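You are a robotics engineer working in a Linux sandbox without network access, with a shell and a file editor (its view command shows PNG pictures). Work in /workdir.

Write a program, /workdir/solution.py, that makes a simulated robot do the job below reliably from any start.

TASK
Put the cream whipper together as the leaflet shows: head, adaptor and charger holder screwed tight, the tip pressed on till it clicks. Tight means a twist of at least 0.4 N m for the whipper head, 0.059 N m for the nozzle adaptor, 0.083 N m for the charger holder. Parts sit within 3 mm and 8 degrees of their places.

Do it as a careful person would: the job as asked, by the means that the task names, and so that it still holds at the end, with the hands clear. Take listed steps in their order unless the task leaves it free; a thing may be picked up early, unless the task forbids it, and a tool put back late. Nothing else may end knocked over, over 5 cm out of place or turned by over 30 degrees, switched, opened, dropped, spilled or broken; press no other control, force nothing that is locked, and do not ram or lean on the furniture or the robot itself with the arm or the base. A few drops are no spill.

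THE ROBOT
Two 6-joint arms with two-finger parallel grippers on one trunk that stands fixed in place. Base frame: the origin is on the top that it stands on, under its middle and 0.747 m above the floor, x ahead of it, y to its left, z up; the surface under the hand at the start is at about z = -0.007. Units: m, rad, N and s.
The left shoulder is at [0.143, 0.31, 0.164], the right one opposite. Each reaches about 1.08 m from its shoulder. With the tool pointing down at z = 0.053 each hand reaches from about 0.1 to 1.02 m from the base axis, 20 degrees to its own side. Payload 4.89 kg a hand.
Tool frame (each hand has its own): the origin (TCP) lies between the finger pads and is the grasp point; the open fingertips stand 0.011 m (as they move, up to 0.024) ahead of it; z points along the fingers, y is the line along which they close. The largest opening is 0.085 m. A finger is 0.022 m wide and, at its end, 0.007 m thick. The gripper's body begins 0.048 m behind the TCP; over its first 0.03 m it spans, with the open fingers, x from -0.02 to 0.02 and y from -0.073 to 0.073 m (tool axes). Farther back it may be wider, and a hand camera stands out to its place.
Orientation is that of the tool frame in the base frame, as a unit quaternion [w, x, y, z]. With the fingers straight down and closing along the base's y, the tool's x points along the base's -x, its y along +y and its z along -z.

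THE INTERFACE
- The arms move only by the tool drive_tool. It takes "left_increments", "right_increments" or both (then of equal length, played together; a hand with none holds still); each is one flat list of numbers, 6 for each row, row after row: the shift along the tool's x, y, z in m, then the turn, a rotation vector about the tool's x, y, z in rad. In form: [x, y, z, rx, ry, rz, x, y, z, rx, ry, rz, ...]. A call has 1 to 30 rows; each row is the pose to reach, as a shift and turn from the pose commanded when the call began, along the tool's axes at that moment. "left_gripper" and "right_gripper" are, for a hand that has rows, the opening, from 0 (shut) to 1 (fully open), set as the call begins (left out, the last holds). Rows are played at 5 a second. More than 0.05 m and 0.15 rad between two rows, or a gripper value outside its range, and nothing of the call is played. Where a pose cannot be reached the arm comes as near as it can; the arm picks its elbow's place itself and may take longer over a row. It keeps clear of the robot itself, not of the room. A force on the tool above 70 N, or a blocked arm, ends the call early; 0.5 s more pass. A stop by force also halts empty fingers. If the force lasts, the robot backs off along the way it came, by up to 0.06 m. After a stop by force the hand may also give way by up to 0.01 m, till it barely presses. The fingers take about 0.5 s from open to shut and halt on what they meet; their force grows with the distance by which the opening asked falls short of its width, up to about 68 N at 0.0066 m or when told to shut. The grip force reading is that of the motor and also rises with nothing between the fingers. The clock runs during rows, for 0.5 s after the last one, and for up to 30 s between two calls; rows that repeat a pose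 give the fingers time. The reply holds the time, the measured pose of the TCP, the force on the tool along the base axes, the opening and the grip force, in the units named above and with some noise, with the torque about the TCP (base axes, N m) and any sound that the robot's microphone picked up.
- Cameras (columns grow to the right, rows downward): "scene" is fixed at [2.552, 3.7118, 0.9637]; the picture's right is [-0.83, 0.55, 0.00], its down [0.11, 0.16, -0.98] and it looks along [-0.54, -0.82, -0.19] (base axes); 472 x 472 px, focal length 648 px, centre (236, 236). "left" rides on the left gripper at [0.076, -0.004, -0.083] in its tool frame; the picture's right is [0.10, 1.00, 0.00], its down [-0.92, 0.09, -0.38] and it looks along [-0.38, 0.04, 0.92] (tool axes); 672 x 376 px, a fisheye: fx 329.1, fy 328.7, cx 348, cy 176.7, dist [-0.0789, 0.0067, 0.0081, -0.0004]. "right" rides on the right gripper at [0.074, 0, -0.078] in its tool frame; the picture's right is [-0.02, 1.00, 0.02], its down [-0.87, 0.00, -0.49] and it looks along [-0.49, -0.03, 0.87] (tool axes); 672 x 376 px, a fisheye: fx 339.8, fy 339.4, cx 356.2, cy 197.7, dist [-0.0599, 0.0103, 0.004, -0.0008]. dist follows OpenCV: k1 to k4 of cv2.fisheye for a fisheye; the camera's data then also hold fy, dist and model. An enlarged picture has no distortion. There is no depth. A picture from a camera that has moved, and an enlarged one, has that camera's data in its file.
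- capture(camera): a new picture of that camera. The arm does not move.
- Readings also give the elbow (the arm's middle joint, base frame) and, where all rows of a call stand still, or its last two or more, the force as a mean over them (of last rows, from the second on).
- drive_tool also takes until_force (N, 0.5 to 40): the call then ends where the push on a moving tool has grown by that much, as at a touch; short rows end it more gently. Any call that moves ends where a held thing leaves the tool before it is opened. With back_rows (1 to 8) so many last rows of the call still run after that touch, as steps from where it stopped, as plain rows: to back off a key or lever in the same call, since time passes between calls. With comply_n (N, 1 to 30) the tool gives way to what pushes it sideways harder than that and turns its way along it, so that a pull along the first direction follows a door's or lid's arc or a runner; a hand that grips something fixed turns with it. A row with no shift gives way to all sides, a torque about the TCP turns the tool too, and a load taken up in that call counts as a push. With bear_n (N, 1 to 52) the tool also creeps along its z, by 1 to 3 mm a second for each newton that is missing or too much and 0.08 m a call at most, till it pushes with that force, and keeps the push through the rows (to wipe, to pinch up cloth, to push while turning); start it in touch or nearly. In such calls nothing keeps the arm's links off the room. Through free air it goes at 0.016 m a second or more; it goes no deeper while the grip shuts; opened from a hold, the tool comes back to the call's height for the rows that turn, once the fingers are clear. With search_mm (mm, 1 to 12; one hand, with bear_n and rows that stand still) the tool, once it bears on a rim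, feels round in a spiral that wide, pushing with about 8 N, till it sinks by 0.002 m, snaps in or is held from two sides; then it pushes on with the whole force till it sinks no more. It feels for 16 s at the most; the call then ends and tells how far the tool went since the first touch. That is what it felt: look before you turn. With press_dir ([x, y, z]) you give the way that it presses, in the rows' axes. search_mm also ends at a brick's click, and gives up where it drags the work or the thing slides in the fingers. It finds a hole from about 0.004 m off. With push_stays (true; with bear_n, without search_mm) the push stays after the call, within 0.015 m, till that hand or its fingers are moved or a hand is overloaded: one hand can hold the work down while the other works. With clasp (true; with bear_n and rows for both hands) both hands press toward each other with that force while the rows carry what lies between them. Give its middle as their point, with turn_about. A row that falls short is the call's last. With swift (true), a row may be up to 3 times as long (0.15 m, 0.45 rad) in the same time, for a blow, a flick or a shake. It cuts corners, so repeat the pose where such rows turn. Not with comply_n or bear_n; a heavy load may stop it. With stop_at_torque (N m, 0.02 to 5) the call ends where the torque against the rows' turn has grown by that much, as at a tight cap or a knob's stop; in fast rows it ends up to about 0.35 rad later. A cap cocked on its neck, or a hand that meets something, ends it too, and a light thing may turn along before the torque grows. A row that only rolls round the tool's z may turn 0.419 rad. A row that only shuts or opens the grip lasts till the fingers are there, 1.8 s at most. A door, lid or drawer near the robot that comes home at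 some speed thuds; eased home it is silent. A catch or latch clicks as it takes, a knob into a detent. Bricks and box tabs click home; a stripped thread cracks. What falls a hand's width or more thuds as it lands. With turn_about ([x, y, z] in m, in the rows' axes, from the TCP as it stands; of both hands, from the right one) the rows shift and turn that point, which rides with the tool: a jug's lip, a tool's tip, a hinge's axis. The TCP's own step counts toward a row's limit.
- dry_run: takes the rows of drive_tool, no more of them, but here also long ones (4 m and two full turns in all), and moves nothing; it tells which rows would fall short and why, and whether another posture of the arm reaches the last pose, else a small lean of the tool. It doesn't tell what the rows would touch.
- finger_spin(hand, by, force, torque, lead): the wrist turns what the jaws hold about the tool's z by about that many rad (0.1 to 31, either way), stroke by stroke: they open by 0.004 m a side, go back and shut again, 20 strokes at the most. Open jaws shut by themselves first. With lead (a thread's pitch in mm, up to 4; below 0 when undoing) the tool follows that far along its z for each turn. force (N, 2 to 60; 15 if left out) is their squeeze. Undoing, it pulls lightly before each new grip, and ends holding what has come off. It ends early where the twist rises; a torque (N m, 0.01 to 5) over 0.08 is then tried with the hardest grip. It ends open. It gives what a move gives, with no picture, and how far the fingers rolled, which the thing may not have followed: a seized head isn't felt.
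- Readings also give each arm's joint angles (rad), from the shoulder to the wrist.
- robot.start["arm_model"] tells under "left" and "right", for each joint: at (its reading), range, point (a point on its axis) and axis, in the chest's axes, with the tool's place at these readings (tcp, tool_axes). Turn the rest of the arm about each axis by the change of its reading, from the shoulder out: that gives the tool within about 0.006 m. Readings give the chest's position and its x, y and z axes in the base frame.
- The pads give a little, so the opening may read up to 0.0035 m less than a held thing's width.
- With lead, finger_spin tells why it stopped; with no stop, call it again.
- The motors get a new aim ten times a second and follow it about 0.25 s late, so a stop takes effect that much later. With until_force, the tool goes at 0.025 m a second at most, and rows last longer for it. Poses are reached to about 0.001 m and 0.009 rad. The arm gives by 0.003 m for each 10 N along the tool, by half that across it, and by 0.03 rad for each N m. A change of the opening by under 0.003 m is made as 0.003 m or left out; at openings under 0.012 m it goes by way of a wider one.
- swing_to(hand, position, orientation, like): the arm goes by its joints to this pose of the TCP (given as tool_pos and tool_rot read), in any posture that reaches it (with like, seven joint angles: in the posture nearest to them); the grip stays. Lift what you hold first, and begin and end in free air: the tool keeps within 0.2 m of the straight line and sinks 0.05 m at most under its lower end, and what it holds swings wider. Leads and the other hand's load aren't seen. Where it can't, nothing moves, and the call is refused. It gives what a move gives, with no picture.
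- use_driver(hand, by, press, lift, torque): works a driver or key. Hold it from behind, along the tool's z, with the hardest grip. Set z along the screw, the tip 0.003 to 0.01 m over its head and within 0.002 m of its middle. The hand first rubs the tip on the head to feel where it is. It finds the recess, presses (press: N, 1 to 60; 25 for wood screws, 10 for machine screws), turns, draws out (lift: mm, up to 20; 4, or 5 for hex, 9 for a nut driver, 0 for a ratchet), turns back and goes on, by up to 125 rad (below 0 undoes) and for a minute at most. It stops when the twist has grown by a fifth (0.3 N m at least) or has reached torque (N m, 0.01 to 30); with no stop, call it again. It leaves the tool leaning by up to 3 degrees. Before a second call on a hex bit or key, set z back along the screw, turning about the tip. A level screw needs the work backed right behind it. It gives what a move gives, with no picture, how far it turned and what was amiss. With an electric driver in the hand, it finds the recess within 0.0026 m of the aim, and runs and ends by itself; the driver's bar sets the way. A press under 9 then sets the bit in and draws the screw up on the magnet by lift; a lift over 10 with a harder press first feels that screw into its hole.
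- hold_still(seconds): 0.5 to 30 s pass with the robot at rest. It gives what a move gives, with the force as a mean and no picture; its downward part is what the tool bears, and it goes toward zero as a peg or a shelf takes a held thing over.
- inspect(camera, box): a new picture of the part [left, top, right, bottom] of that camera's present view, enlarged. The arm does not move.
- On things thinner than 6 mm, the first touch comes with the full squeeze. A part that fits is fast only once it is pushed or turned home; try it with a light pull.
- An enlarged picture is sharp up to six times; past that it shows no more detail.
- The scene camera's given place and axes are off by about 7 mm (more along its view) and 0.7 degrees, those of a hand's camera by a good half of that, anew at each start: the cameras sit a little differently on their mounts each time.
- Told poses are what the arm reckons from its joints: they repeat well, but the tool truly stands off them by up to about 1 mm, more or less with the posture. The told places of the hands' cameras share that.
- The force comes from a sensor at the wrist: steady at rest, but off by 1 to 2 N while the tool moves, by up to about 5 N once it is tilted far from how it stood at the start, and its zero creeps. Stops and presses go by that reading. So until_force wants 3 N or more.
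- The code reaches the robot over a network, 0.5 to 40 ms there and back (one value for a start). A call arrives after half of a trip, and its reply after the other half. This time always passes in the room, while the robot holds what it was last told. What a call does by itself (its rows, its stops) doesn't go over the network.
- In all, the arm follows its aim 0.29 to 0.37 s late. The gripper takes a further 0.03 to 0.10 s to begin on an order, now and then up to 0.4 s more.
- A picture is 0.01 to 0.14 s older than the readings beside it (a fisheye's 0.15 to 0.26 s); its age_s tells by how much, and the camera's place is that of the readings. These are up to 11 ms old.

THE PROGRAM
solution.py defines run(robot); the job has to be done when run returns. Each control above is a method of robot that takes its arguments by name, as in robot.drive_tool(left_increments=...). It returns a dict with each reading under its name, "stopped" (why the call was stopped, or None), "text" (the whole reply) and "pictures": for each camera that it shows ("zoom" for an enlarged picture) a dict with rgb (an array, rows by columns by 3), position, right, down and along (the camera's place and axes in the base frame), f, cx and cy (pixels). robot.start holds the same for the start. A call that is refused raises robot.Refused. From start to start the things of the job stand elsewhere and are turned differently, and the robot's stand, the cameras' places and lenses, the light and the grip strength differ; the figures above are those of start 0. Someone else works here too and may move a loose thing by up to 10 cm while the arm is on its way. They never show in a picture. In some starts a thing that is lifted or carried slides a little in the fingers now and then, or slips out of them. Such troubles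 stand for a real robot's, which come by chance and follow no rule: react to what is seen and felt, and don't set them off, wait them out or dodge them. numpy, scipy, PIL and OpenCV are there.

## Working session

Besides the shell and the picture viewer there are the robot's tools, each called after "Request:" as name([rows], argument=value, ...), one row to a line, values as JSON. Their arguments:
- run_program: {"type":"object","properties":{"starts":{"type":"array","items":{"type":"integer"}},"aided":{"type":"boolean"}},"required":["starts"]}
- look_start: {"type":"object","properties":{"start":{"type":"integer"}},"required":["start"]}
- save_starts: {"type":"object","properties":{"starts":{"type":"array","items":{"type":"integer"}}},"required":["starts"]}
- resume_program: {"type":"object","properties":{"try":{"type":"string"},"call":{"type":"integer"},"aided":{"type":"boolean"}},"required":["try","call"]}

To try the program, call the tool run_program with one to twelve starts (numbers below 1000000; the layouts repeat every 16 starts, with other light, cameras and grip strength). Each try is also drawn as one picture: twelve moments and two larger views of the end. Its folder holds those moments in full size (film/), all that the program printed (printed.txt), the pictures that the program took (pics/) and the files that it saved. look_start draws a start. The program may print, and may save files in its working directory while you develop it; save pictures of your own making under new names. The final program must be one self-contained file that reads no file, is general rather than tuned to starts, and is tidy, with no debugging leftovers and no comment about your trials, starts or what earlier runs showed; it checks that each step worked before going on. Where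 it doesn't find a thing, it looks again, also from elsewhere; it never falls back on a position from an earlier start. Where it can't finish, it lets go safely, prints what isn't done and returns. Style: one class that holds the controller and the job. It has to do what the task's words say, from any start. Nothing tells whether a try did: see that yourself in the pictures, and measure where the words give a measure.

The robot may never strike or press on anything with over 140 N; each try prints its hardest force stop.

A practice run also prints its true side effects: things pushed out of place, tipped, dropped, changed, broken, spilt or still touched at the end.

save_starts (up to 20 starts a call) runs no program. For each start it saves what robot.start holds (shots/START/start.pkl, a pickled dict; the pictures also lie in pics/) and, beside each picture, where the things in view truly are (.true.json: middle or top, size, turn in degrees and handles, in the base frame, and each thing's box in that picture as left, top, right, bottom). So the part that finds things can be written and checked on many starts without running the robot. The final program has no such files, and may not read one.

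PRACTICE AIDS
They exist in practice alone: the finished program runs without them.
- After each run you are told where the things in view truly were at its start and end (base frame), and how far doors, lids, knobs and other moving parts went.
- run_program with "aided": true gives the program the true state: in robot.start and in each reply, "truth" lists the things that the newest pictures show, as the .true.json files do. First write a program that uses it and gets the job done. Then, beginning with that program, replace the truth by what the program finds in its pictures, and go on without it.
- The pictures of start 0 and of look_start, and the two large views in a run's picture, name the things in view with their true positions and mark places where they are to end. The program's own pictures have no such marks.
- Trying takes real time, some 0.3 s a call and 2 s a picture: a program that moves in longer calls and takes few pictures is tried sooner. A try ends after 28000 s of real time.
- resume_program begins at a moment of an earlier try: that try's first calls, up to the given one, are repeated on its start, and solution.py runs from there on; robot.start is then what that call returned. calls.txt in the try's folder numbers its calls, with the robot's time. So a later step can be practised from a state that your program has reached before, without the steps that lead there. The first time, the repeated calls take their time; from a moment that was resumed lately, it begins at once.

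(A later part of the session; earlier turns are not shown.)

```bash
cd /workdir; cat src/45_act.py
```

```text
    # ------------------------------------------------------------------ taking and putting down

    def grasp(self, hand, name, carried=False):
        """Shuts the jaws on a part and checks that it is between them."""
        self.set_jaws(hand, 0)
        tool, width = self.tool(hand), self.width(hand)
        wanted, across = self.span(name, tool), not self.lengthwise(name, tool)
        if not (0.2 * wanted if name == "gasket" else wanted - 5 * MM) < width < wanted + 3 * MM:
            self.set_jaws(hand, max(width, wanted) + JAW_PLAY)
            self.forget(name)
            raise RuntimeError(f"the {name} is not between the fingers")
        frame = np.linalg.inv(tool) @ (self.gripped(name, tool) if name == "gasket" and across else self.parts[name])
        if carried and across:
            frame = pose(frame[:3, 3] * [1, 0, 1], frame[:3, 2] * [1, 0, 1], frame[:3, 0])
        self.held[hand] = SimpleNamespace(name=name, frame=frame, width=width, span=wanted, pick=tool, carried=carried,
                                          squash=width / wanted if name == "gasket" and across else 1.0)

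    def release(self, hand):
        """Opens the jaws and lifts them clear of the part."""
        name, frame = self.held[hand].name, self.tool(hand) @ self.held[hand].frame
        self.set_jaws(hand, self.held[hand].span + JAW_PLAY)
        self.held[hand] = None
        self.note(name, frame)
        if not self.withdraw(hand, UP * self.hover(name)):
            self.withdraw(hand, -0.04 * self.tool(hand)[:3, 2])

    def measure_grip(self, hand):
        """Sees how a carried part sits in the fingers; gives how far its foot is from where it was thought to be."""
        grip = self.held[hand]
        view = self.zoom_on(hand, grip.name, self.tool(hand) @ grip.frame)
        if abs(self.width(hand) - grip.width) > 4 * MM:
            raise RuntimeError(f"the {grip.name} has left the fingers")
        before, pivot = view.tool @ grip.frame, view.tool @ motion(UP * 0.015)
        spread = np.array([MM, 0.4 * MM, MM, 0.01, 0.05, 0.03 if grip.name == "head" else 0.01, 0])
        frame, quality, _ = self.fit_part([view], grip.name, before, pivot, spread, grip.squash)
        starts = [pivot @ motion(turn=(0, angle, 0)) @ np.linalg.inv(pivot) @ before for angle in (0, -0.4, 0.4)]
        slid = max((self.fit_part([view], grip.name, start, pivot, spread * [3, 1, 3, 1, 3, 1, 0], grip.squash)
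                    for start in starts), key=lambda fit: fit[1])
        if slid[1] > 1.15 * quality:
            frame, quality, _ = slid
        if quality < LEAST_FIT[grip.name]:
            raise RuntimeError(f"the {grip.name} can't be made out in the fingers")
        grip.frame = np.linalg.inv(view.tool) @ frame
        return np.linalg.norm((frame - before)[:3, 3])

    def take(self, hand, name, pick):
        width, grip = self.span(name, pick), np.linalg.inv(self.parts[name]) @ pick
        self.park(OTHER[hand], self.parts[name][:3, 3])
        self.set_jaws(hand, width + 2 * JAW_PLAY)
        self.go(hand, shifted(pick, UP * self.hover(name)))
        self.sight(hand, name)
        pick = self.parts[name] @ grip
        self.set_jaws(hand, width + JAW_PLAY)
        self.align(hand, shifted(pick, UP * (self.hover(name) - 0.012)), 0.7 * MM)
        self.lower(hand, (self.tool(hand) - pick)[2, 3], 0.025, until_force=6)
        if (self.tool(hand) - pick)[2, 3] > 3 * MM:
            self.forget(name)
            raise RuntimeError(f"the fingers met something above the {name}")
        self.grasp(hand, name, carried=True)
        self.lower(hand, -self.hover(name))
        self.measure_grip(hand)

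    def put_down(self, hand, frame):
        """Puts the carried part down on the table in a given frame."""
        grip = self.held[hand]
        self.go(hand, shifted(frame, UP * 0.03) @ np.linalg.inv(grip.frame))
        self.measure_grip(hand)
        self.align(hand, shifted(frame, UP * 0.008) @ np.linalg.inv(grip.frame), 2 * MM)
        self.touch(hand, 0.012, 0.008)
        self.release(hand)
        self.forget(grip.name)

    def drag(self, name):
        """Draws a part that is hemmed in a little way into the open."""
        choice = self.choose_drag(name)
        if not choice:
            raise RuntimeError(f"no hand gets at the {name}")
        hand, tool, shift = choice
        self.park(OTHER[hand], self.parts[name][:3, 3])
        self.set_jaws(hand, 0)
        self.go(hand, shifted(tool, UP * 0.03))
        self.align(hand, shifted(tool, UP * 0.008), MM)
        if self.touch(hand, 0.014, 0.008):
            rows = np.outer(np.arange(1, 13) / 12, np.r_[shift @ tool[:3, :3], 0, 0, 0])
            self.drive(hand, rows, bear_n=5, press_dir=(-UP @ tool[:3, :3]).tolist())
            self.note(name, shifted(self.parts[name], 0.8 * shift))
        self.withdraw(hand, UP * 0.03)
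        self.forget(name)

    def relocate(self, name, spots=None):
        """Moves a part to one of the spots, or to where it is easier to take, and finds it there."""
        if spots is None:
            spots = self.handy_spots(name)
        move = self.choose_move(name, spots, [hand for hand in HANDS if not self.held[hand]])
        if not move and self.steadied():
            self.let_go()
            move = self.choose_move(name, spots, HANDS)
        if move:
            hand, pick, place = move
            frame = place @ np.linalg.inv(pick) @ self.parts[name]
            self.take(hand, name, pick)
            self.put_down(hand, pose(frame[:3, 3], frame[:3, 2], (place @ self.held[hand].frame)[:3, 0]))
        else:
            self.drag(name)
        self.locate(name)

    def locate(self, name):
        if name not in self.parts and not self.search(name):
            self.let_go()
            raise RuntimeError(f"the {name} is nowhere to be seen")

    # ------------------------------------------------------------------ steadying the bottle

    def steadied(self):
        return self.helper is not None and self.held[self.helper] is not None and not self.held[self.helper].carried

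    def helping_arm(self):
        """Balls that fill the helping arm while it steadies the bottle."""
        if self.hold is None:
            return np.zeros((0, 4))
        return self.arm_balls(self.helper, self.hold, 2 * self.radius("bottle"))

    def top_part(self):
        return "head" if "head" in self.fitted else "bottle"

    def arrange(self):
        """Sees to it that the bottle stands where one hand can steady it and the other can work on it."""
        def in_place():
            frame = self.parts["bottle"]
            return self.site is not None and frame[2, 2] > 0.99 and np.linalg.norm(frame[:3, 3] - self.site) < 0.008

        self.locate("bottle")
        for _ in range(4):
            if self.steadied() or in_place():
                return
            self.hold = self.site = None
            found = self.choose_site()
            if len(self.fitted) > 1 and not found:
                break
            if not in_place():
                self.relocate("bottle", self.site[None] if found else None)
        raise RuntimeError("the bottle can't be steadied")

    def steady(self):
        if self.steadied():
            return
        hand = self.helper
        self.park(self.worker)
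        self.set_jaws(hand, OPEN)
        hold = self.skeleton(hand, self.hold)[0][0]
        self.go(hand, self.before_hold(hand, self.hold))
        hold = shifted(hold, (self.parts["bottle"][:3, 3] - self.site) * [1, 1, 0])
        self.sight(hand, self.top_part())
        self.align(hand, hold @ motion(-UP * (STAND_OFF - 0.005)), MM)
        try:
            self.align(hand, hold, MM)
            self.grasp(hand, "bottle")
        except RuntimeError:
            self.set_jaws(hand, OPEN)
            self.withdraw(hand, -hold[:3, 2] * STAND_OFF)
            raise

    def let_go(self):
        if self.steadied():
            self.park(self.worker)
            self.set_jaws(self.helper, OPEN)
            self.held[self.helper] = None
            self.withdraw(self.helper, -self.tool(self.helper)[:3, 2] * STAND_OFF)

    # ------------------------------------------------------------------ fitting the parts

    def foot_above(self, hand, stage):
        grip = self.held[hand]
        return (self.tool(hand) @ grip.frame)[2, 3] - self.seat(grip.name, stage)[2]

    def set_on(self, name):
        """Carries the part in the working hand to its seat and lowers it as far as it goes."""
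        hand, grip = self.worker, self.held[self.worker]
        for _ in range(4):
            score, place = self.choose_place(hand, name, grip.frame, self.joints(hand), self.helping_arm(), -MM)
            if score == -np.inf:
                raise RuntimeError(f"the {name} can't be set on in this grip")
            self.go(hand, shifted(place, self.seat(name, 0) - self.seat(name, 1) + UP * 0.02), low=True)
            if self.measure_grip(hand) < 2 * MM:
                break
        frame = pose(self.seat(name, 0) + UP * 0.005, UP, (self.tool(hand) @ grip.frame)[:3, 0])
        self.align(hand, frame @ np.linalg.inv(grip.frame))
        self.touch(hand, self.foot_above(hand, 2) + 2 * MM)
        if self.foot_above(hand, 1) > {"gasket": 4, "adaptor": 8, "holder": 8}.get(name, 2) * MM:
            self.press(hand, 20 if name == "piston" else 10, search_mm=3)
        if abs(self.width(hand) - grip.width) > 4 * MM or self.foot_above(hand, 0) > (2 * MM if name == "gasket" else -MM):
            raise RuntimeError(f"the {name} did not go on")
        grip.carried = False
        self.note(name, self.tool(hand) @ grip.frame)

    def summit(self, name):
        """The way from a part's foot to the middle of its top; of the head, to the top of its valve port."""
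        if name == "head":
            return self.parts[name][:3, 0] * PORTS["valve port"] * MM * self.scale + UP * self.length("valve port")
        return UP * self.length(name)

    def come_over(self, name, offset, opening, closed, turning=False):
        """Brings the working hand, pointing down, over a part on the whipper.

        Gives how far it has to go down for the fingertips to be at an offset from the part's foot.
        """
        hand, frame = self.worker, self.parts[name]
        foot = np.r_[self.seat(name, 1)[:2], frame[2, 3]]
        frames = pose(foot + offset + UP * self.fingertip(closed), -UP, heading(np.radians(np.arange(0, 360, 5))))
        q = self.solve(hand, frames)
        room = self.clearance(hand, q, self.obstacles(hand, [name, "bottle", "gasket"]), opening, closed)
        if name == "head" and turning:
            room[np.abs(frames[:, :3, 1] @ frame[:3, 1]) > 0.65] = -1
        ease = self.roll_left(hand, q) if turning else -np.abs(q - self.joints(hand))[:, 5]
        best = np.argmax(100 * np.minimum(room, 0.006) + 0.1 * np.nan_to_num(ease))
        if room[best] < -MM:
            raise RuntimeError(f"there is no room above the {name}")
        drop = (self.summit(name) - offset)[2] + self.radius(name) * np.hypot(*frame[:2, 2]) + 0.008
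        self.set_jaws(hand, opening)
        self.go(hand, shifted(frames[best], UP * (drop + 0.014)), low=True)
        self.align(hand, shifted(frames[best], UP * drop), 0.35 * MM if turning else 0.7 * MM)
        return (self.tool(hand) - frames[best])[2, 3]

    def reach_round(self, name):
        """Puts the open fingers round a part on the whipper from above, with the wrist wound back."""
        hand, width = self.worker, 2 * self.radius(name)
        if self.held[hand]:
            self.release(hand)
        self.parts[name][2, 3] = min(self.parts[name][2, 3], self.seat(name, 1)[2])
        height = (GRIPS[name][0] + 1) * MM * self.scale
        drop = self.come_over(name, UP * height, width + JAW_PLAY, width, turning=True)
        if self.lower(hand, drop, 0.025, until_force=6)["stopped"]:
            self.forget(name)
            raise RuntimeError(f"the fingers met something above the {name}")

    def wind_down(self, name):
        """Screws a part down in long strokes until the twist rises."""
        hand = self.worker
        for _ in range(16):
            if not self.held[hand] or self.roll_left(hand, self.joints(hand)) < 0.5:
                self.reach_round(name)
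                self.grasp(hand, name)
            angle = min(self.roll_left(hand, self.joints(hand)), 2.99)
            if self.turn(hand, self.seat(name, 1), angle, 0.39 * MM * self.scale * angle, stop_at_torque=0.3)["stopped"]:
                break
        self.reach_round(name)

    def settle(self, name):
        """Rests a loose sleeve on the rim of its port and lets go, so that it finds the thread by itself."""
        hand = self.worker
        self.reach_round(name)
        centred = self.tool(hand)
        for side in (1, -1, 1, -1):
            self.grasp(hand, name)
            loose = not self.lower(hand, -0.008, 0.012, until_force=6)["stopped"]
            if loose:
                self.align(hand, centred @ motion((side * 2.4 * MM, 0, -0.008)))
                self.touch(hand, 0.009, 0.006)
            self.set_jaws(hand, 2 * self.radius(name) + JAW_PLAY)
            self.held[hand] = None
            self.align(hand, centred)
            if not loose:
                break

    def spin_down(self, name):
        """Spins a light part down between the fingers until the twist rises."""
        hand = self.worker
        (self.settle if name == "holder" else self.reach_round)(name)
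        self.grasp(hand, name)
        force, torque = (25, 0.25) if name == "holder" else (15, 0.1)
        for _ in range(3):
            reply = self.call("finger_spin", hand=hand, by=30, force=force, torque=torque, lead=2.0 * self.scale)
            if "stopped" in reply["text"]:
                break
        self.note(name, self.tool(hand) @ self.held[hand].frame)
        self.held[hand] = None
        if self.roll_left(hand, self.joints(hand)) < 0.7:
            self.roll(hand, -1.2)

    def work_free(self, name):
        """Works a part past a stiff spot with short, firm twists, easing off after each, until it turns lightly."""
        hand, opening = self.worker, 2 * self.radius(name) + JAW_PLAY / 2
        self.reach_round(name)
        unloaded, stroke, light = self.twist(hand), 0.15, 0.0
        for _ in range(STROKES):
            if self.roll_left(hand, self.joints(hand)) < 0.5:
                self.set_jaws(hand, opening)
                self.roll(hand, -2.8)
            if self.roll(hand, stroke, opening=0)["stopped"] or light > 1.2:
                break
            twist = self.twist(hand) - unloaded
            light = light + stroke if twist < 0.2 else 0.0
            if not light:
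                self.drive(hand, [(0, 0, 0, 0, 0, 0.01), (0, 0, 0, 0, 0, 0.06 * (twist < 0.52) - stroke)], opening)
                stroke = np.clip(stroke + 0.05 * (0.8 - twist), 0.12, 0.3)
        self.set_jaws(hand, opening)

    def tighten(self, name):
        """Twists the part between the fingers a little at a time, well past tight; gives the twist that it took."""
        hand, twists = self.worker, [0.0]
        self.rest()
        unloaded = self.twist(hand)
        self.grasp(hand, name)
        for _ in range(25):
            self.drive(hand, [(0, 0, 0, 0, 0, 0.02)] * 3)
            twists.append(self.twist(hand) - unloaded)
            if min(twists[-2:]) > max(2 * TWISTS[name], TWISTS[name] + 0.1):
                break
        self.release(hand)
        return sorted(twists)[-2]

    def feel_top(self, name, forces=()):
        """Finds a part's height with the fingertips on its top, after pushing it with each of the forces."""
        hand = self.worker
        opening = 0.03 * self.scale if name == "gasket" else 0.0
        self.come_over(name, self.summit(name), opening, opening)
        to_foot = self.fingertip(opening) - TIP_GIVE * (1 + max(forces, default=0) / 50) + self.summit(name)[2]
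        touched = self.touch(hand, self.tool(hand)[2, 3] - to_foot - self.seat(name, 2)[2] + 5 * MM)
        for force in forces:
            if touched and not (name == "tip" and self.clicked):
                self.press(hand, force, rows=20 if force > 50 else 8)
        foot = np.r_[self.seat(name, 2)[:2], self.tool(hand)[2, 3] - to_foot]
        self.withdraw(hand, UP * 0.04)
        self.note(name, pose(foot, UP, self.parts[name][:3, 0]))
        if not touched:
            self.forget(name)
            raise RuntimeError(f"the {name} is not on its seat")

    def is_home(self, name):
        return self.parts[name][2, 3] - self.seat(name, 2)[2] < 2.6 * MM

    def screw(self, name):
        """Screws a part down as far as it goes and finds out how far that is."""
        (self.wind_down if name == "head" else self.spin_down)(name)
        twist = self.tighten(name)
        if name == "head":
            self.measure(name)
            self.note("bottle", shifted(self.parts["bottle"], (self.parts[name][:3, 3] - self.seat(name, 2)) * [1, 1, 0]))
        self.feel_top(name)
        if twist < 1.2 * TWISTS[name]:
            raise RuntimeError(f"the {name} is not tight")

    def fasten(self, name):
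        """Screws or pushes a part home and checks that it got there."""
        hand = self.worker
        if name in TWISTS:
            self.screw(name)
            if name == "holder" and not self.is_home(name):
                self.work_free(name)
                self.screw(name)
        else:
            if self.held[hand]:
                self.release(hand)
            self.feel_top(name, PUSHES[name])
        if not self.is_home(name):
            raise RuntimeError(f"the {name} is not home")
        self.fitted[name] = np.linalg.inv(self.parts["bottle"]) @ self.parts[name]
```

```bash
cd /workdir; cat src/50_job.py; cat dev/f.sh; cat dev/full.py
```

```text
    # ------------------------------------------------------------------ the job

    def calibrate(self, hand):
        """Learns how a camera sits on its hand and how it shows the table; gives its views all round."""
        self.set_jaws(hand, OPEN)
        pads = [self.zoom(hand, placed(self.tool(hand), (0, y, -0.005)), 0.028) for y in (-0.046, 0.046)]
        self.mount[hand], _ = self.fit_mount(pads)
        self.table_tone.pop(hand, None)
        views = self.look_round(hand, LOOKOUT * MIRROR[hand])
        tones = []
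        for view in views:
            pixels = self.project(view, grid(np.arange(0.1, 0.4, 0.01), np.arange(-0.3, 0.3, 0.01), [self.table]))
            tones.append(self.sample(view.tone, pixels)[self.sample(view.clear.astype(np.float32), pixels, 0) > 0.9])
        self.table_tone[hand] = np.median(np.vstack(tones), 0)
        for view in views:
            self.balance(view)
        return views

    def feel_table(self, views):
        """Finds the table's height with the fingertips, at a bare spot."""
        spots, room = self.free_spots(self.surroundings())
        room = np.minimum(room, self.on_map(ndimage.distance_transform_edt(self.bare_map(views) > 0.5) * CELL, spots))
        spots = spots[np.argsort(0.1 * np.linalg.norm(spots - (0.35, 0, 0), axis=1) - np.minimum(room, 0.06))[:20]]
        for spot, hand in itertools.product(spots, HANDS):
            q = self.solve(hand, pose(spot + UP * 0.045, -UP, heading(np.arange(12) * np.pi / 6)))
            free = self.clearance(hand, q, np.vstack([self.surroundings(), self.standing_by(OTHER[hand])]), 0.0) > 0.02
            if free.any():
                self.park(OTHER[hand])
                self.set_jaws(hand, 0)
                self.go(hand, min(q[free], key=lambda posture: np.abs(posture - self.joints(hand)).max()))
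                touched = self.touch(hand, 0.04)
                height = self.tool(hand)[2, 3] - self.fingertip(0.0) + TIP_GIVE
                self.withdraw(hand, UP * 0.05)
                if touched:
                    self.table = height
                    return
        raise RuntimeError("the table was not felt")

    def survey(self):
        """Finds the room's fixed things and all the parts."""
        for hand in HANDS:
            self.withdraw(hand, UP * max(LOOKOUT[2] - 0.01 - self.tool(hand)[2, 3], 0))
        for hand in sorted(HANDS, key=lambda hand: -self.tool(hand)[1, 3] * MIRROR[hand][1]):
            self.go(hand, pose(LOOKOUT * MIRROR[hand], -UP, (-1, 0, 0)))
        views = [view for hand in HANDS for view in self.calibrate(hand)]
        self.find_table(views)
        self.find_wall(views, self.find_leaflet(views))
        self.rule_out(views, self.leaflet)
        self.parts = {}
        self.clutter = np.vstack([self.part_balls("bottle", pose(point)) for point in self.sightings("bottle", views)[:2]])
        self.feel_table(views)
        for name in ("gasket", "piston", "adaptor", "charger", "bottle", "holder", "tip", "head"):
            if name == "bottle":
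                self.clutter = self.clutter[:0]
            if self.find(name, views) or self.search(name):
                self.rule_out(views, self.part_balls(name, self.parts[name]))
            elif name in ("gasket", "bottle"):
                raise RuntimeError(f"the {name} is nowhere to be seen")
        self.find_clutter(views)

    def bring(self, name):
        """Takes a part to its seat, by way of another place or attitude if it can't be taken as it lies."""
        for _ in range(4):
            pick = self.choose_pick(self.worker, name, self.helping_arm())
            if pick is not None:
                self.steady()
                self.measure(self.top_part())
                self.take(self.worker, name, pick)
                return self.set_on(name)
            self.relocate(name)
        raise RuntimeError(f"no grip takes the {name} to its seat")

    def add(self, name):
        self.clicked = False
        self.arrange()
        self.locate(name)
        if not self.on_seat(name):
            self.bring(name)
        elif not self.steadied():
            self.steady()
            self.measure(self.top_part())
        self.fasten(name)

    def recover(self):
        """After a mishap, puts back what is still carried and lifts the working hands clear."""
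        self.rest()
        for hand, grip in self.held.items():
            if hand == self.helper and self.steadied():
                continue
            if grip and abs(self.width(hand) - grip.width) > 4 * MM:
                self.held[hand] = None
                self.note(grip.name, self.tool(hand) @ grip.frame)
                self.forget(grip.name)
            elif grip and grip.carried:
                self.lower(hand, -0.07)
                self.go(hand, shifted(grip.pick, UP * 0.04))
                self.touch(hand, 0.04, 0.02)
                self.release(hand)
                self.forget(grip.name)
            elif grip:
                self.release(hand)
            if self.clearance(hand, self.joints(hand), self.surroundings())[0] < 0.03 and self.tool(hand)[2, 3] < 0.3:
                self.withdraw(hand, UP * 0.06)

    def start_afresh(self, name):
        """After repeated setbacks, doubts where a part was seen and thinks again about how to hold the bottle."""
        self.let_go()
        self.locate("bottle")
        if name in self.parts and not self.on_seat(name):
            self.forget(name)
            del self.last_seen[name]
        self.locate(name)
        self.choose_site()

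    def persist(self, step, *arguments):
        """Tries a step until it has worked, each time a little differently; tells whether it did."""
        for attempt in range(ATTEMPTS):
            self.variety = min(0.06 * attempt, 0.5)
            try:
                if attempt:
                    self.recover()
                if attempt % 4 == 3 and arguments:
                    self.start_afresh(*arguments)
                step(*arguments)
                return True
            except Exception as error:
                self.report(error)
        return False

    @staticmethod
    def report(error):
        print(f"Setback: {error}")

    def clear_away(self):
        self.recover()
        self.let_go()
        for hand in HANDS:
            self.park(hand)

    def assemble(self):
        if self.persist(self.survey):
            all(self.persist(self.add, name) for name in PARTS[1:])
        self.persist(self.clear_away)
        missing = [name for name in PARTS if name not in self.fitted]
        print(f"Not done: {', '.join(missing)} not fitted." if missing else "The whipper is put together.")


def run(robot):
    WhipperAssembler(robot).assemble()
#!/bin/bash
cd /workdir/dev; ./mk.sh ../src/[0-5]*.py full.py "$@"; python3 -m py_compile ../solution.py; python3 -m pyflakes ../solution.py 2>/dev/null


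import pickle, time, traceback, re
np.set_printoptions(precision=4, suppress=True, linewidth=200)
def mm(v): return '(' + ' '.join('%.1f' % (x * 1e3) for x in np.ravel(v)) + ')'
class Dev(WhipperAssembler):
    n = 0; calls = 0; SAVE = True; LIMIT = 5000
    def __init__(s, robot):
        s.truth = {}; s.fresh = set(); s.t0 = time.time(); s.tag = ''; s.heed(robot.start); super().__init__(robot)
    def heed(s, r):
        if r.get('truth'):
            s.fresh = {t['name'].split()[-1] for t in r['truth']}
            for t in r['truth']: s.truth[t['name'].split()[-1]] = t
    def log(s, *a):
        with open('log.txt', 'a') as f: print('#%d' % s.calls, *a, file=f)
    def call(s, control, **k):
        r = super().call(control, **k); s.heed(r); s.calls += 1
        if time.time() - s.t0 > s.LIMIT: print('TIME OUT'); raise SystemExit
        extra = [re.sub(r'; the commanded pose.*', '', l) for l in r['text'].split('\n') if not l.startswith(('left_', 'right_', 'time_s', 'chest', 'head pan', 'left joints', 'right joints')) and 'of its own' not in l and l]
        opts = {a: (round(b, 3) if isinstance(b, float) else b) for a, b in k.items() if 'increments' not in a and a not in ('press_dir', 'turn_about', 'hand') and not ('gripper' in a and b > 0)}
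        h = k.get('hand') or ('left' if 'left_increments' in k else 'right' if 'right_increments' in k else None)
        g = s.reading
        if h and (extra or opts): s.log('   .', h[0].upper(), opts, extra, mm(g[h + '_tool_pos']), 'F', g[h + '_force'], 'M', g[h + '_ft_torque'], 'w', g[h + '_grip_width'])
        if control in ('capture', 'inspect') and s.SAVE:
            h = k['camera']; p = r['pictures']['zoom' if control == 'inspect' else h]
            who = [f.name for f in traceback.extract_stack() if f.name in ('calibrate', 'search', 'examine', 'sight', 'measure', 'measure_grip')]
            p = dict(p, rgb=cv2.imencode('.jpg', p['rgb'][..., :3], [cv2.IMWRITE_JPEG_QUALITY, 97])[1], hand=h, state={k: v for k, v in g.items() if k not in ('pictures', 'text', 'truth')}, truth=dict(s.truth), me=s.state(small=True), calls=s.calls)
            pickle.dump(p, open(f'p{s.calls:04d}_{who[-1] if who else "x"}_{s.tag}.pkl', 'wb'))
        return r
    KEYS = ('parts', 'last_seen', 'fitted', 'scale', 'table', 'walls', 'mount', 'table_tone', 'held', 'worker', 'helper', 'hold', 'site', 'truth', 'calls', 'leaflet', 'clutter', 'edge_distance')
    def state(s, small=False):
        d = {k: getattr(s, k) for k in s.KEYS[:-3 if small else None]}
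        if not small: d['edge_distance'] = d['edge_distance'].astype(np.float16); d['reading0'] = {k: v for k, v in s.reading.items() if k not in ('pictures', 'text', 'truth')}
        return d
    def report(s, e):
        tb = traceback.extract_tb(e.__traceback__)
        s.log('!! SETBACK', repr(e), '<'.join(f.name for f in tb[::-1] if 'super()' not in (f.line or '')))
        pickle.dump(s.state(), open(f'state{s.calls}.pkl', 'wb'))
        if not isinstance(e, RuntimeError): traceback.print_exc(); s.bug = True
    bug = False
    def recover(s):
        if s.bug: raise SystemExit
        super().recover()
    def off(s, n, F=None):
        if n not in s.fresh or (F is None and n not in s.parts): return ''
        t = s.truth[n]; F = s.parts[n] if F is None else F; c = np.array(t['centre'], float); a = np.radians(t['yaw'])
        if n == 'head' and t['tilt'] < 10:
            c = np.r_[c[:2], t['foot_top_z'][0]] - heading(a + np.pi / 2) * (t['size'][1] - t['size'][0]) / 2
            return 'ERR %s yaw %.0f tilt %d' % (mm(F[:3, 3] - c), (np.degrees(np.arctan2(F[1, 0], F[0, 0]) - a) + 180) % 360 - 180, t['tilt'])
        return 'ERR %s tilt %.0f/%d' % (mm(s.middle(n, F) - c), np.degrees(np.arccos(np.clip(F[2, 2], -1, 1))), t['tilt'])
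    def fit_part(s, views, name, *a, **k):
        r = super().fit_part(views, name, *a, **k); s.qs.append(round(float(r[1]), 2)); return r
    qs = []
    def examine(s, n, p, *a):
        s.tag = n; s.qs = []; r = super().examine(n, p, *a); s.log('examine', n, mm(p), r > 0, s.qs, s.off(n), 'scale %.3f' % s.scale if n == 'gasket' else ''); return r
    def sight(s, h, n):
        s.tag = n; s.qs = []; b = s.parts[n]
        try: super().sight(h, n)
        finally: s.log('sight', h, n, s.qs, mm((s.parts[n] - b)[:3, 3]) if n in s.parts else '', s.off(n))
    def measure(s, n):
        s.tag = n; s.qs = []; b = s.parts[n]
        try: super().measure(n)
        finally: s.log('measure', n, s.qs, mm((s.parts[n] - b)[:3, 3]) if n in s.parts else '', s.off(n))
    def measure_grip(s, h):
        g = s.held[h]; s.tag = g.name; s.qs = []; b = g.frame
        try: return super().measure_grip(h)
        finally: s.log('grip', g.name, s.qs, mm((g.frame - b)[:3, 3]), '%.1fdeg' % np.degrees(np.linalg.norm(step_between(b, g.frame)[3:])), s.off(g.name, s.tool(h) @ g.frame))
    def feel_table(s, v):
        super().feel_table(v); t = s.truth.get('bottle'); s.log('table', mm(s.table), t and (t['foot_top_z'], 'scale %.3f' % (t['size'][2] / .122)))
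    def choose_site(s):
        t = time.time(); r = super().choose_site(); s.log('SITE', r, s.helper, r and (mm(s.site), mm(s.parts['bottle'][:3, 3]), s.hold.round(2)), '%.0fs' % (time.time() - t)); return r
    def take(s, h, n, pick):
        s.log('TAKE', h, n, 'lean %.0f' % (np.degrees(np.arccos(-pick[2, 2].clip(-1, 1))) * np.sign(pick[2, 0] + 1e-6)), 'to axis %.0f' % np.degrees(np.arccos(np.clip(-pick[:3, 2] @ s.parts[n][:3, 2], -1, 1)))); super().take(h, n, pick)
    def relocate(s, n, spots=None):
        s.log('RELOCATE', n); super().relocate(n, spots)
    def foot_above(s, h, stage):
        r = super().foot_above(h, stage)
        if stage < 2: s.log('foot', s.held[h].name, mm((s.tool(h) @ s.held[h].frame)[:3, 3] - s.seat(s.held[h].name, 1)))
        return r
    def twist(s, h): r = super().twist(h); s.tw.append(r); return r
    tw = []
    def tighten(s, n):
        s.tw = []; r = super().tighten(n); s.log('TWIST', n, '%.2f' % r, s.tw); return r
    def work_free(s, n):
        s.tw = []; log = s.log; s.log = lambda *a: None
        try: super().work_free(n)
        finally: s.log = log; s.log('WORKED', len(s.tw), 'grip', s.reading[s.helper + '_finger_force'], s.tw[:14], s.tw[-14:])
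    def fasten(s, n):
        try: super().fasten(n)
        finally:
            if 'truth' in s.robot.start and 'bottle' in s.parts: s.tag = n; s.zoom(s.helper, s.parts['bottle'][:3, 3] + UP * .165 * s.scale, .06)
            if n in s.parts: s.log('HOME', n, mm(s.parts[n][2, 3] - s.seat(n, 2)[2]), s.off(n))
    def persist(s, step, *a):
        r = super().persist(step, *a); s.log('=====', step.__name__, *a, r, 'sim %.0fs real %.0fs' % (s.reading['time_s'], time.time() - s.t0))
        pickle.dump(s.state(), open(f'state{s.calls}.pkl', 'wb')); return r
def run(robot):
    try: Dev(robot).assemble()
    except SystemExit: pass
```

```bash
cd /workdir; cat src/20_vision.py
```

```text
    # ------------------------------------------------------------------ pictures

    def make_view(self, hand, picture):
        """A picture with its true camera pose and its colours relative to the table's."""
        tool = pose(picture["position"], picture["along"], picture["right"]) @ np.linalg.inv(self.told_mount[hand])
        rgb = picture["rgb"][..., :3].astype(np.float32)
        smooth = cv2.GaussianBlur(rgb, (0, 0), 0.7 if "dist" in picture else 1.1)
        mix = np.array([[1, 0, 1 / 3], [-1, -1, 1 / 3], [0, 1, 1 / 3]], np.float32)
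        view = SimpleNamespace(hand=hand, lens=picture, tool=tool, camera=tool @ self.mount[hand],
                               opening=self.width(hand), colour=smooth @ mix * np.float32([1.2, 1.2, 1]),
                               tone=np.log(smooth + 12) @ mix, size=np.array(rgb.shape[1::-1]))
        if hand in self.table_tone:
            self.balance(view)
        if "dist" in picture:
            view.clear = ~self.robot_cover(view)
        return view

    def balance(self, view):
        """Takes the table's tone out of a view."""
        tone = view.tone[::6, ::6].reshape(-1, 3) - self.table_tone[view.hand]
        bare = tone[np.all(np.abs(tone) < [0.06, 0.06, 0.6], 1)]
        view.tone -= self.table_tone[view.hand] + (np.median(bare, 0) if len(bare) > 0.15 * len(tone) else 0)

    def look(self, hand):
        return self.make_view(hand, self.call("capture", camera=hand)["pictures"][hand])

    def zoom(self, hand, point, radius):
        """An enlarged picture of a ball round the point."""
        camera = self.tool(hand) @ self.mount[hand]
        middle = self.project(SimpleNamespace(camera=camera, lens=self.lens[hand]), point)
        half = max(self.lens[hand]["f"] * radius / np.linalg.norm(point - camera[:3, 3]), 45)
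        middle = np.clip(middle, 20, PICTURE - 20)
        box = np.clip([middle - half, middle + half], 0, PICTURE).astype(int).ravel().tolist()
        return self.make_view(hand, self.call("inspect", camera=hand, box=box)["pictures"]["zoom"])

    @staticmethod
    def project(view, points):
        lens, local = view.lens, seen_from(view.camera, points)
        if "dist" in lens:
            across = np.hypot(local[..., 0], local[..., 1]) + 1e-12
            angle = np.minimum(np.arctan2(across, local[..., 2]), 1.6)
            gain = angle * np.polyval([*lens["dist"][::-1], 1], angle ** 2) / across
        else:
            gain = 1 / np.maximum(local[..., 2], 1e-3)
        focal = [lens["f"], lens.get("fy", lens["f"])]
        return local[..., :2] * gain[..., None] * focal + [lens["cx"] - 0.5, lens["cy"] - 0.5]

    @staticmethod
    def sample(image, pixels, outside=None):
        """The image's values at an array of pixel positions."""
        flat = pixels.reshape(-1, 2).astype(np.float32)
        sheet = np.resize(flat, (len(flat) // 1024 + 1, 1024, 2))
        border = cv2.BORDER_REPLICATE if outside is None else cv2.BORDER_CONSTANT
        values = cv2.remap(image, sheet, None, cv2.INTER_LINEAR, borderMode=border, borderValue=(outside or 0,) * 4)
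        return values.reshape((-1,) + image.shape[2:])[:len(flat)].reshape(pixels.shape[:-1] + image.shape[2:])

    @staticmethod
    def likeness(name, tone):
        """From 0 to 1, how well a tone suits a part."""
        red, blue, light = np.moveaxis(tone, -1, 0)
        margins = {
            "gasket": lambda: [(blue - 0.2) / 0.15, (blue + 0.8 * red - 0.03) / 0.1, (-red - 0.06) / 0.1],
            "piston": lambda: [(red - 0.33) / 0.2, (red + blue - 0.12) / 0.2],
            "adaptor": lambda: [(-blue - 0.25) / 0.25, (-blue - red - 0.05) / 0.2],
            "charger": lambda: [(blue - red - 0.17) / 0.16, (-red - 0.08) / 0.1, (0.08 - 0.8 * red - blue) / 0.1],
            "holder": lambda: [(-light - 0.5) / 0.3, (red + 0.02) / 0.08, (0.3 - np.hypot(red - 0.1, blue)) / 0.1],
            "tip": lambda: [(red - 0.055) / 0.06, (light + 0.1) / 0.25, (0.25 - np.hypot(red - 0.1, blue)) / 0.1],
            "lever": lambda: [(-light - 0.5) / 0.3, (0.3 - np.hypot(red - 0.1, blue)) / 0.1],
        }
        return np.clip(0.5 + np.min(margins[name](), 0), 0, 1) if name in margins else None

    def behind_fingers(self, view, points):
        eye, ends = self.mount[view.hand][:3, 3], seen_from(view.tool, points)
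        boxes = self.hand_boxes(view.hand, view.opening)[:9] + np.array([[-1], [1]]) * 0.4 * MM
        reach = (boxes[:, :, None] - eye) / (ends - eye + 1e-12)
        enter, leave = reach.min(1).max(2), reach.max(1).min(2)
        return np.any((enter < leave) & (enter < 1), 0)

    # ------------------------------------------------------------------ outlines and their fit

    @staticmethod
    def section(profile):
        """A profile's inside as a picture with five pixels to the mm."""
        image = np.zeros((700, 200), np.uint8)
        cv2.fillPoly(image, [np.round((np.array(profile) + [0, 2]) * 5).astype(np.int32)], 1)
        return cv2.erode(image, np.ones((3, 3))).astype(bool)

    @staticmethod
    def contour(profile, eye, spacing):
        """Rows of point, tangent, outward direction and rim flag for the edges of a round thing."""
        corner = np.array(profile, float)
        side = np.roll(corner, -1, 0) - corner
        normal = unit(side)[:, ::-1] * [1, -1]
        distance, bearing = np.hypot(eye[0], eye[1]) + 1e-9, np.arctan2(eye[1], eye[0])
        rows = []
        for i, (radius, height) in enumerate(corner):
            before, after = normal[i - 1], normal[i]
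            if radius > 0:
                angle = np.linspace(0, 2 * np.pi, max(int(2 * np.pi * radius / spacing), 12), endpoint=False)
                faces = [n[0] * (distance * np.cos(angle) - radius) + n[1] * (eye[2] - height) for n in (before, after)]
                convex = before[0] * after[1] > before[1] * after[0]
                rim = (faces[0] * faces[1] < 0) & convex
                crease = (np.minimum(*faces) > 0) & (before @ after < 0.8) & convex
                way, mean = heading(angle + bearing), before + after
                rows.append(np.column_stack([way * radius + UP * height, np.cross(UP, way),
                                             way * mean[0] + UP * mean[1], rim])[rim | crease])
            cosine = (after[0] * radius + after[1] * (height - eye[2])) / (after[0] * distance + 1e-12)
            if after[0] > 0 and abs(cosine) < 1:
                count = max(int(np.linalg.norm(side[i]) / spacing), 1)
                line = corner[i] + (np.arange(count)[:, None] + 0.5) / count * side[i]
                for sign in (-1, 1):
                    plane = np.array([heading(bearing + sign * np.arccos(cosine)), UP])
                    rest = np.r_[unit(side[i]) @ plane, after @ plane, 1]
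                    rows.append(np.column_stack([line @ plane, np.tile(rest, (count, 1))]))
        return np.vstack(rows)

    def solids(self, name):
        """The round things that make up a part and what is fitted on it, each with its frame in mm."""
        found = [(name, np.eye(4))]
        if name == "head":
            found += [(port, motion((x, 0, 0))) for port, x in PORTS.items()]
            found += [("lever", pose(a, b - a)) for a, b in zip(LEVER, LEVER[1:])]
        for part, (base, *_) in SEATS.items():
            if base == name and part in self.fitted:
                found.append((part, motion(seen_from(self.fitted[name], self.fitted[part][:3, 3]) / MM / self.scale)))
        return found

    def outline(self, solids, view, frame):
        """The edges of solids that a view can see: points, tangents, outward directions, and whose rim each is."""
        inverse = np.linalg.inv(frame)
        eye = placed(inverse, view.camera[:3, 3])
        rows, owners = [], []
        for name, local in solids:
            spacing = 0.6 + max(radius for radius, _ in PROFILES[name]) / 16
            edge = self.contour(PROFILES[name], seen_from(local, eye), spacing)
            if name == "lever":
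                edge = edge[edge[:, 5] > 0.9]
            if name == "bottle":
                edge = edge[(edge[:, 2] > 120) | (np.arange(len(edge)) % 3 == 0)]
            turn = local[:3, :3].T
            rows.append(np.hstack([placed(local, edge[:, :3]), edge[:, 3:6] @ turn, edge[:, 6:9] @ turn]))
            owners.append(np.where(edge[:, 9] > 0, name, ""))
        rows, owners = np.vstack(rows), np.concatenate(owners)
        rays = rows[:, None, :3] + np.geomspace(0.8, 90, 44)[:, None] * unit(eye - rows[:, None, :3])
        points = placed(frame, rows[:, :3])
        hidden = self.behind_fingers(view, points)
        for name, local in solids:
            x, y, z = np.moveaxis(seen_from(local, rays), -1, 0)
            cell = np.clip(z * 5 + 10.5, 0, 699).astype(int), np.minimum(np.hypot(x, y) * 5 + 0.5, 199).astype(int)
            hidden |= self.sections[name][cell].any(1)
        turn = frame[:3, :3].T
        return points[~hidden], rows[~hidden, 3:6] @ turn, rows[~hidden, 6:9] @ turn, owners[~hidden]

    def edge_candidates(self, view, pixels, normals, owners, reach):
        """Along each normal, the offsets and strengths of the three best edges."""
        offsets = np.arange(-reach - 4, reach + 5)
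        line = pixels[:, None] + offsets[:, None] * normals[:, None]
        along = normals[:, None, ::-1] * [1, -1]
        strips = [self.sample(view.colour, line + along * k) for k in (-2, 0, 2)]
        slope = np.linalg.norm(np.gradient(np.mean(strips, 0), axis=1), axis=2)
        askew = np.linalg.norm(strips[2] - strips[0], axis=2) / 4
        strength = np.maximum(slope - 1.2 * askew - 0.4, 0)
        strength = (strength / (strength + 2.5))[:, 4:-4]
        for name in set(owners):
            mine = owners == name
            like = self.likeness(name, self.sample(view.tone, line[mine]))
            if like is not None:
                strength[mine] *= 0.3 + 0.7 * like[:, :-8] * (1 - like[:, 8:])
        low, middle, high = slope[:, 3:-5], slope[:, 4:-4], slope[:, 5:-3]
        strength[(middle < low) | (middle <= high)] = 0
        exact = offsets[4:-4] + np.clip((high - low) / np.maximum(4 * middle - 2 * low - 2 * high, 1e-6), -0.5, 0.5)
        best = np.argsort(-strength, axis=1)[:, :3]
        return np.take_along_axis(exact, best, 1), np.take_along_axis(strength, best, 1)

    @staticmethod
    def consensus(slopes, offsets, strengths, state, tolerance, draws):
        """The change of a pose's parameters that brings most outline points onto edges."""
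        count, size = slopes.shape
        changes = np.zeros((1, size))

        def agreement(trials):
            miss = offsets - (trials @ slopes.T)[..., None]
            return strengths / (1 + (miss / tolerance) ** 2 / 2) ** 2

        def score(trials):
            return agreement(trials).max(2).mean(1) - 0.004 * np.sum((state + trials) ** 2, 1)

        def least_squares(weights, rows, targets):
            weighted = (rows * weights[..., None]).transpose(0, 2, 1)
            right = weighted @ targets[..., None] - tolerance ** 2 * state[:, None]
            return np.linalg.solve(weighted @ rows + tolerance ** 2 * np.eye(size), right)[..., 0]

        if draws:
            chance = strengths.ravel().astype(float) ** 3 + 1e-9
            drawn = np.random.default_rng(0).choice(3 * count, (draws, max(size - 1, 2)), p=chance / chance.sum())
            trials = least_squares(np.ones(drawn.shape), slopes[drawn // 3], offsets.ravel()[drawn])
            changes = np.vstack([changes, trials[np.argsort(-score(trials))[:24]]])
        for _ in range(8):
            match = agreement(changes)
            changes = least_squares(match.max(2), slopes[None], offsets[np.arange(count), match.argmax(2)])
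        best = changes[np.argmax(score(changes))]
        return best, agreement(best[None]).max(2).mean()

    def fit(self, views, outline, frame, pivot, spread):
        """Moves a frame until the outline lies on the views' edges.

        The spread tells how unsure the frame is: three shifts and three turns along the pivot's
        axes, then its scale. Gives the frame and, from 0 to 1, how much of the outline was found.
        """
        basis = np.diag(spread)[np.asarray(spread) > 0]
        state, quality = np.zeros(len(basis)), 0.0

        def moved(values):
            change = values @ basis
            return pivot @ motion(change[:3], change[3:6]) @ np.diag([1 + change[6]] * 3 + [1]) @ np.linalg.inv(pivot)

        for sigmas, draws in ((2.5, 700), (1.0, 400), (0.3, 200), (0, 0)):
            here = moved(state)
            nudges = [moved(state + 0.01 * axis) @ np.linalg.inv(here) for axis in np.eye(len(basis))]
            lines = []
            for view in views:
                points, tangents, outwards, owners = outline(view, here @ frame)
                pixels = self.project(view, points)
                normals = unit(self.project(view, points + 0.01 * tangents) - pixels + 1e-12)[:, ::-1] * [1, -1]
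                normals *= np.sign(np.sum((self.project(view, points + 0.01 * outwards) - pixels) * normals, 1))[:, None]
                slopes = np.column_stack([np.sum((self.project(view, placed(nudge, points)) - pixels) * normals, 1)
                                          for nudge in nudges]) * 100
                inside = np.all((pixels > 3) & (pixels < view.size - 4), 1)
                if inside.sum() >= 8:
                    lines.append((view, pixels[inside], normals[inside], owners[inside], slopes[inside]))
            if not lines:
                return frame, 0.0
            slopes = np.vstack([line[4] for line in lines])
            reach = int(np.clip(sigmas * np.percentile(np.linalg.norm(slopes, axis=1), 70), 4, 110))
            offsets, strengths = map(np.vstack, zip(*(self.edge_candidates(*line[:4], reach) for line in lines)))
            change, quality = self.consensus(slopes, offsets, strengths, state, max(1.5, reach / 14), draws)
            state += change
        return moved(state) @ frame, quality

    def fit_part(self, views, name, frame, pivot, spread, squash=1.0):
        """Fits a part's outline: its frame, how much of the outline was found, and its scale."""
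        solids = self.solids(name)
        sized = frame @ np.diag([*(np.array([1, squash, 1]) * MM * self.scale), 1])
        sized, quality = self.fit(views, lambda view, at: self.outline(solids, view, at), sized, pivot, spread)
        return pose(sized[:3, 3], sized[:3, 2], sized[:3, 0]), quality, np.linalg.norm(sized[:3, 2]) / MM

    def pad_outline(self, view, frame):
        """The edges of the finger pads, in the form that outline gives; the frame is the tool's, in mm."""
        inner, tip = view.opening / 2 / MM + 0.15, self.fingertip(view.opening) / MM
        outer, seam, base = inner + 6.6, inner + 1.58, tip - 37.5
        edges = [((11, outer, base + 2), (11, outer, tip - 5), (0, 1, 0), ""),
                 ((11, seam, base + 2), (11, seam, tip - 5), (0, 1, 0), ""),
                 ((11, seam, base), (11, outer, base), (0, 0, -1), ""),
                 ((-6, inner, tip), (6, inner, tip), (0, -1, 1), "lever"),
                 ((-11, inner, base + 2), (-11, inner, tip - 5), (-1, -1, 0), "lever"),
                 ((-11, inner + 0.3, base), (-11, inner + 2, base), (-1, 0, -1), "")]
        rows, owners = [], []
        for (start, end, outward, owner), sign in itertools.product(edges, (-1, 1)):
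            start, end, outward = np.array([start, end, outward]) * [1, sign, 1]
            for point in np.linspace(start, end, 14):
                rows.append([placed(frame, point), frame[:3, :3] @ unit(end - start), frame[:3, :3] @ outward])
                owners.append(owner)
        return (*np.array(rows).transpose(1, 0, 2), np.array(owners))

    def fit_mount(self, views):
        """Where a camera truly sits on its hand, from pictures of the finger pads, and how well they were seen."""
        tool = views[0].tool
        sized = tool @ np.diag([MM, MM, MM, 1])
        for spread in ([4 * MM] * 3 + [0.008] * 3 + [0], [1 * MM] * 3 + [0.006] * 3 + [0]):
            sized, quality = self.fit(views, self.pad_outline, sized, tool, spread)
        return np.linalg.inv(pose(sized[:3, 3], sized[:3, 2], sized[:3, 0])) @ views[0].camera, quality
```

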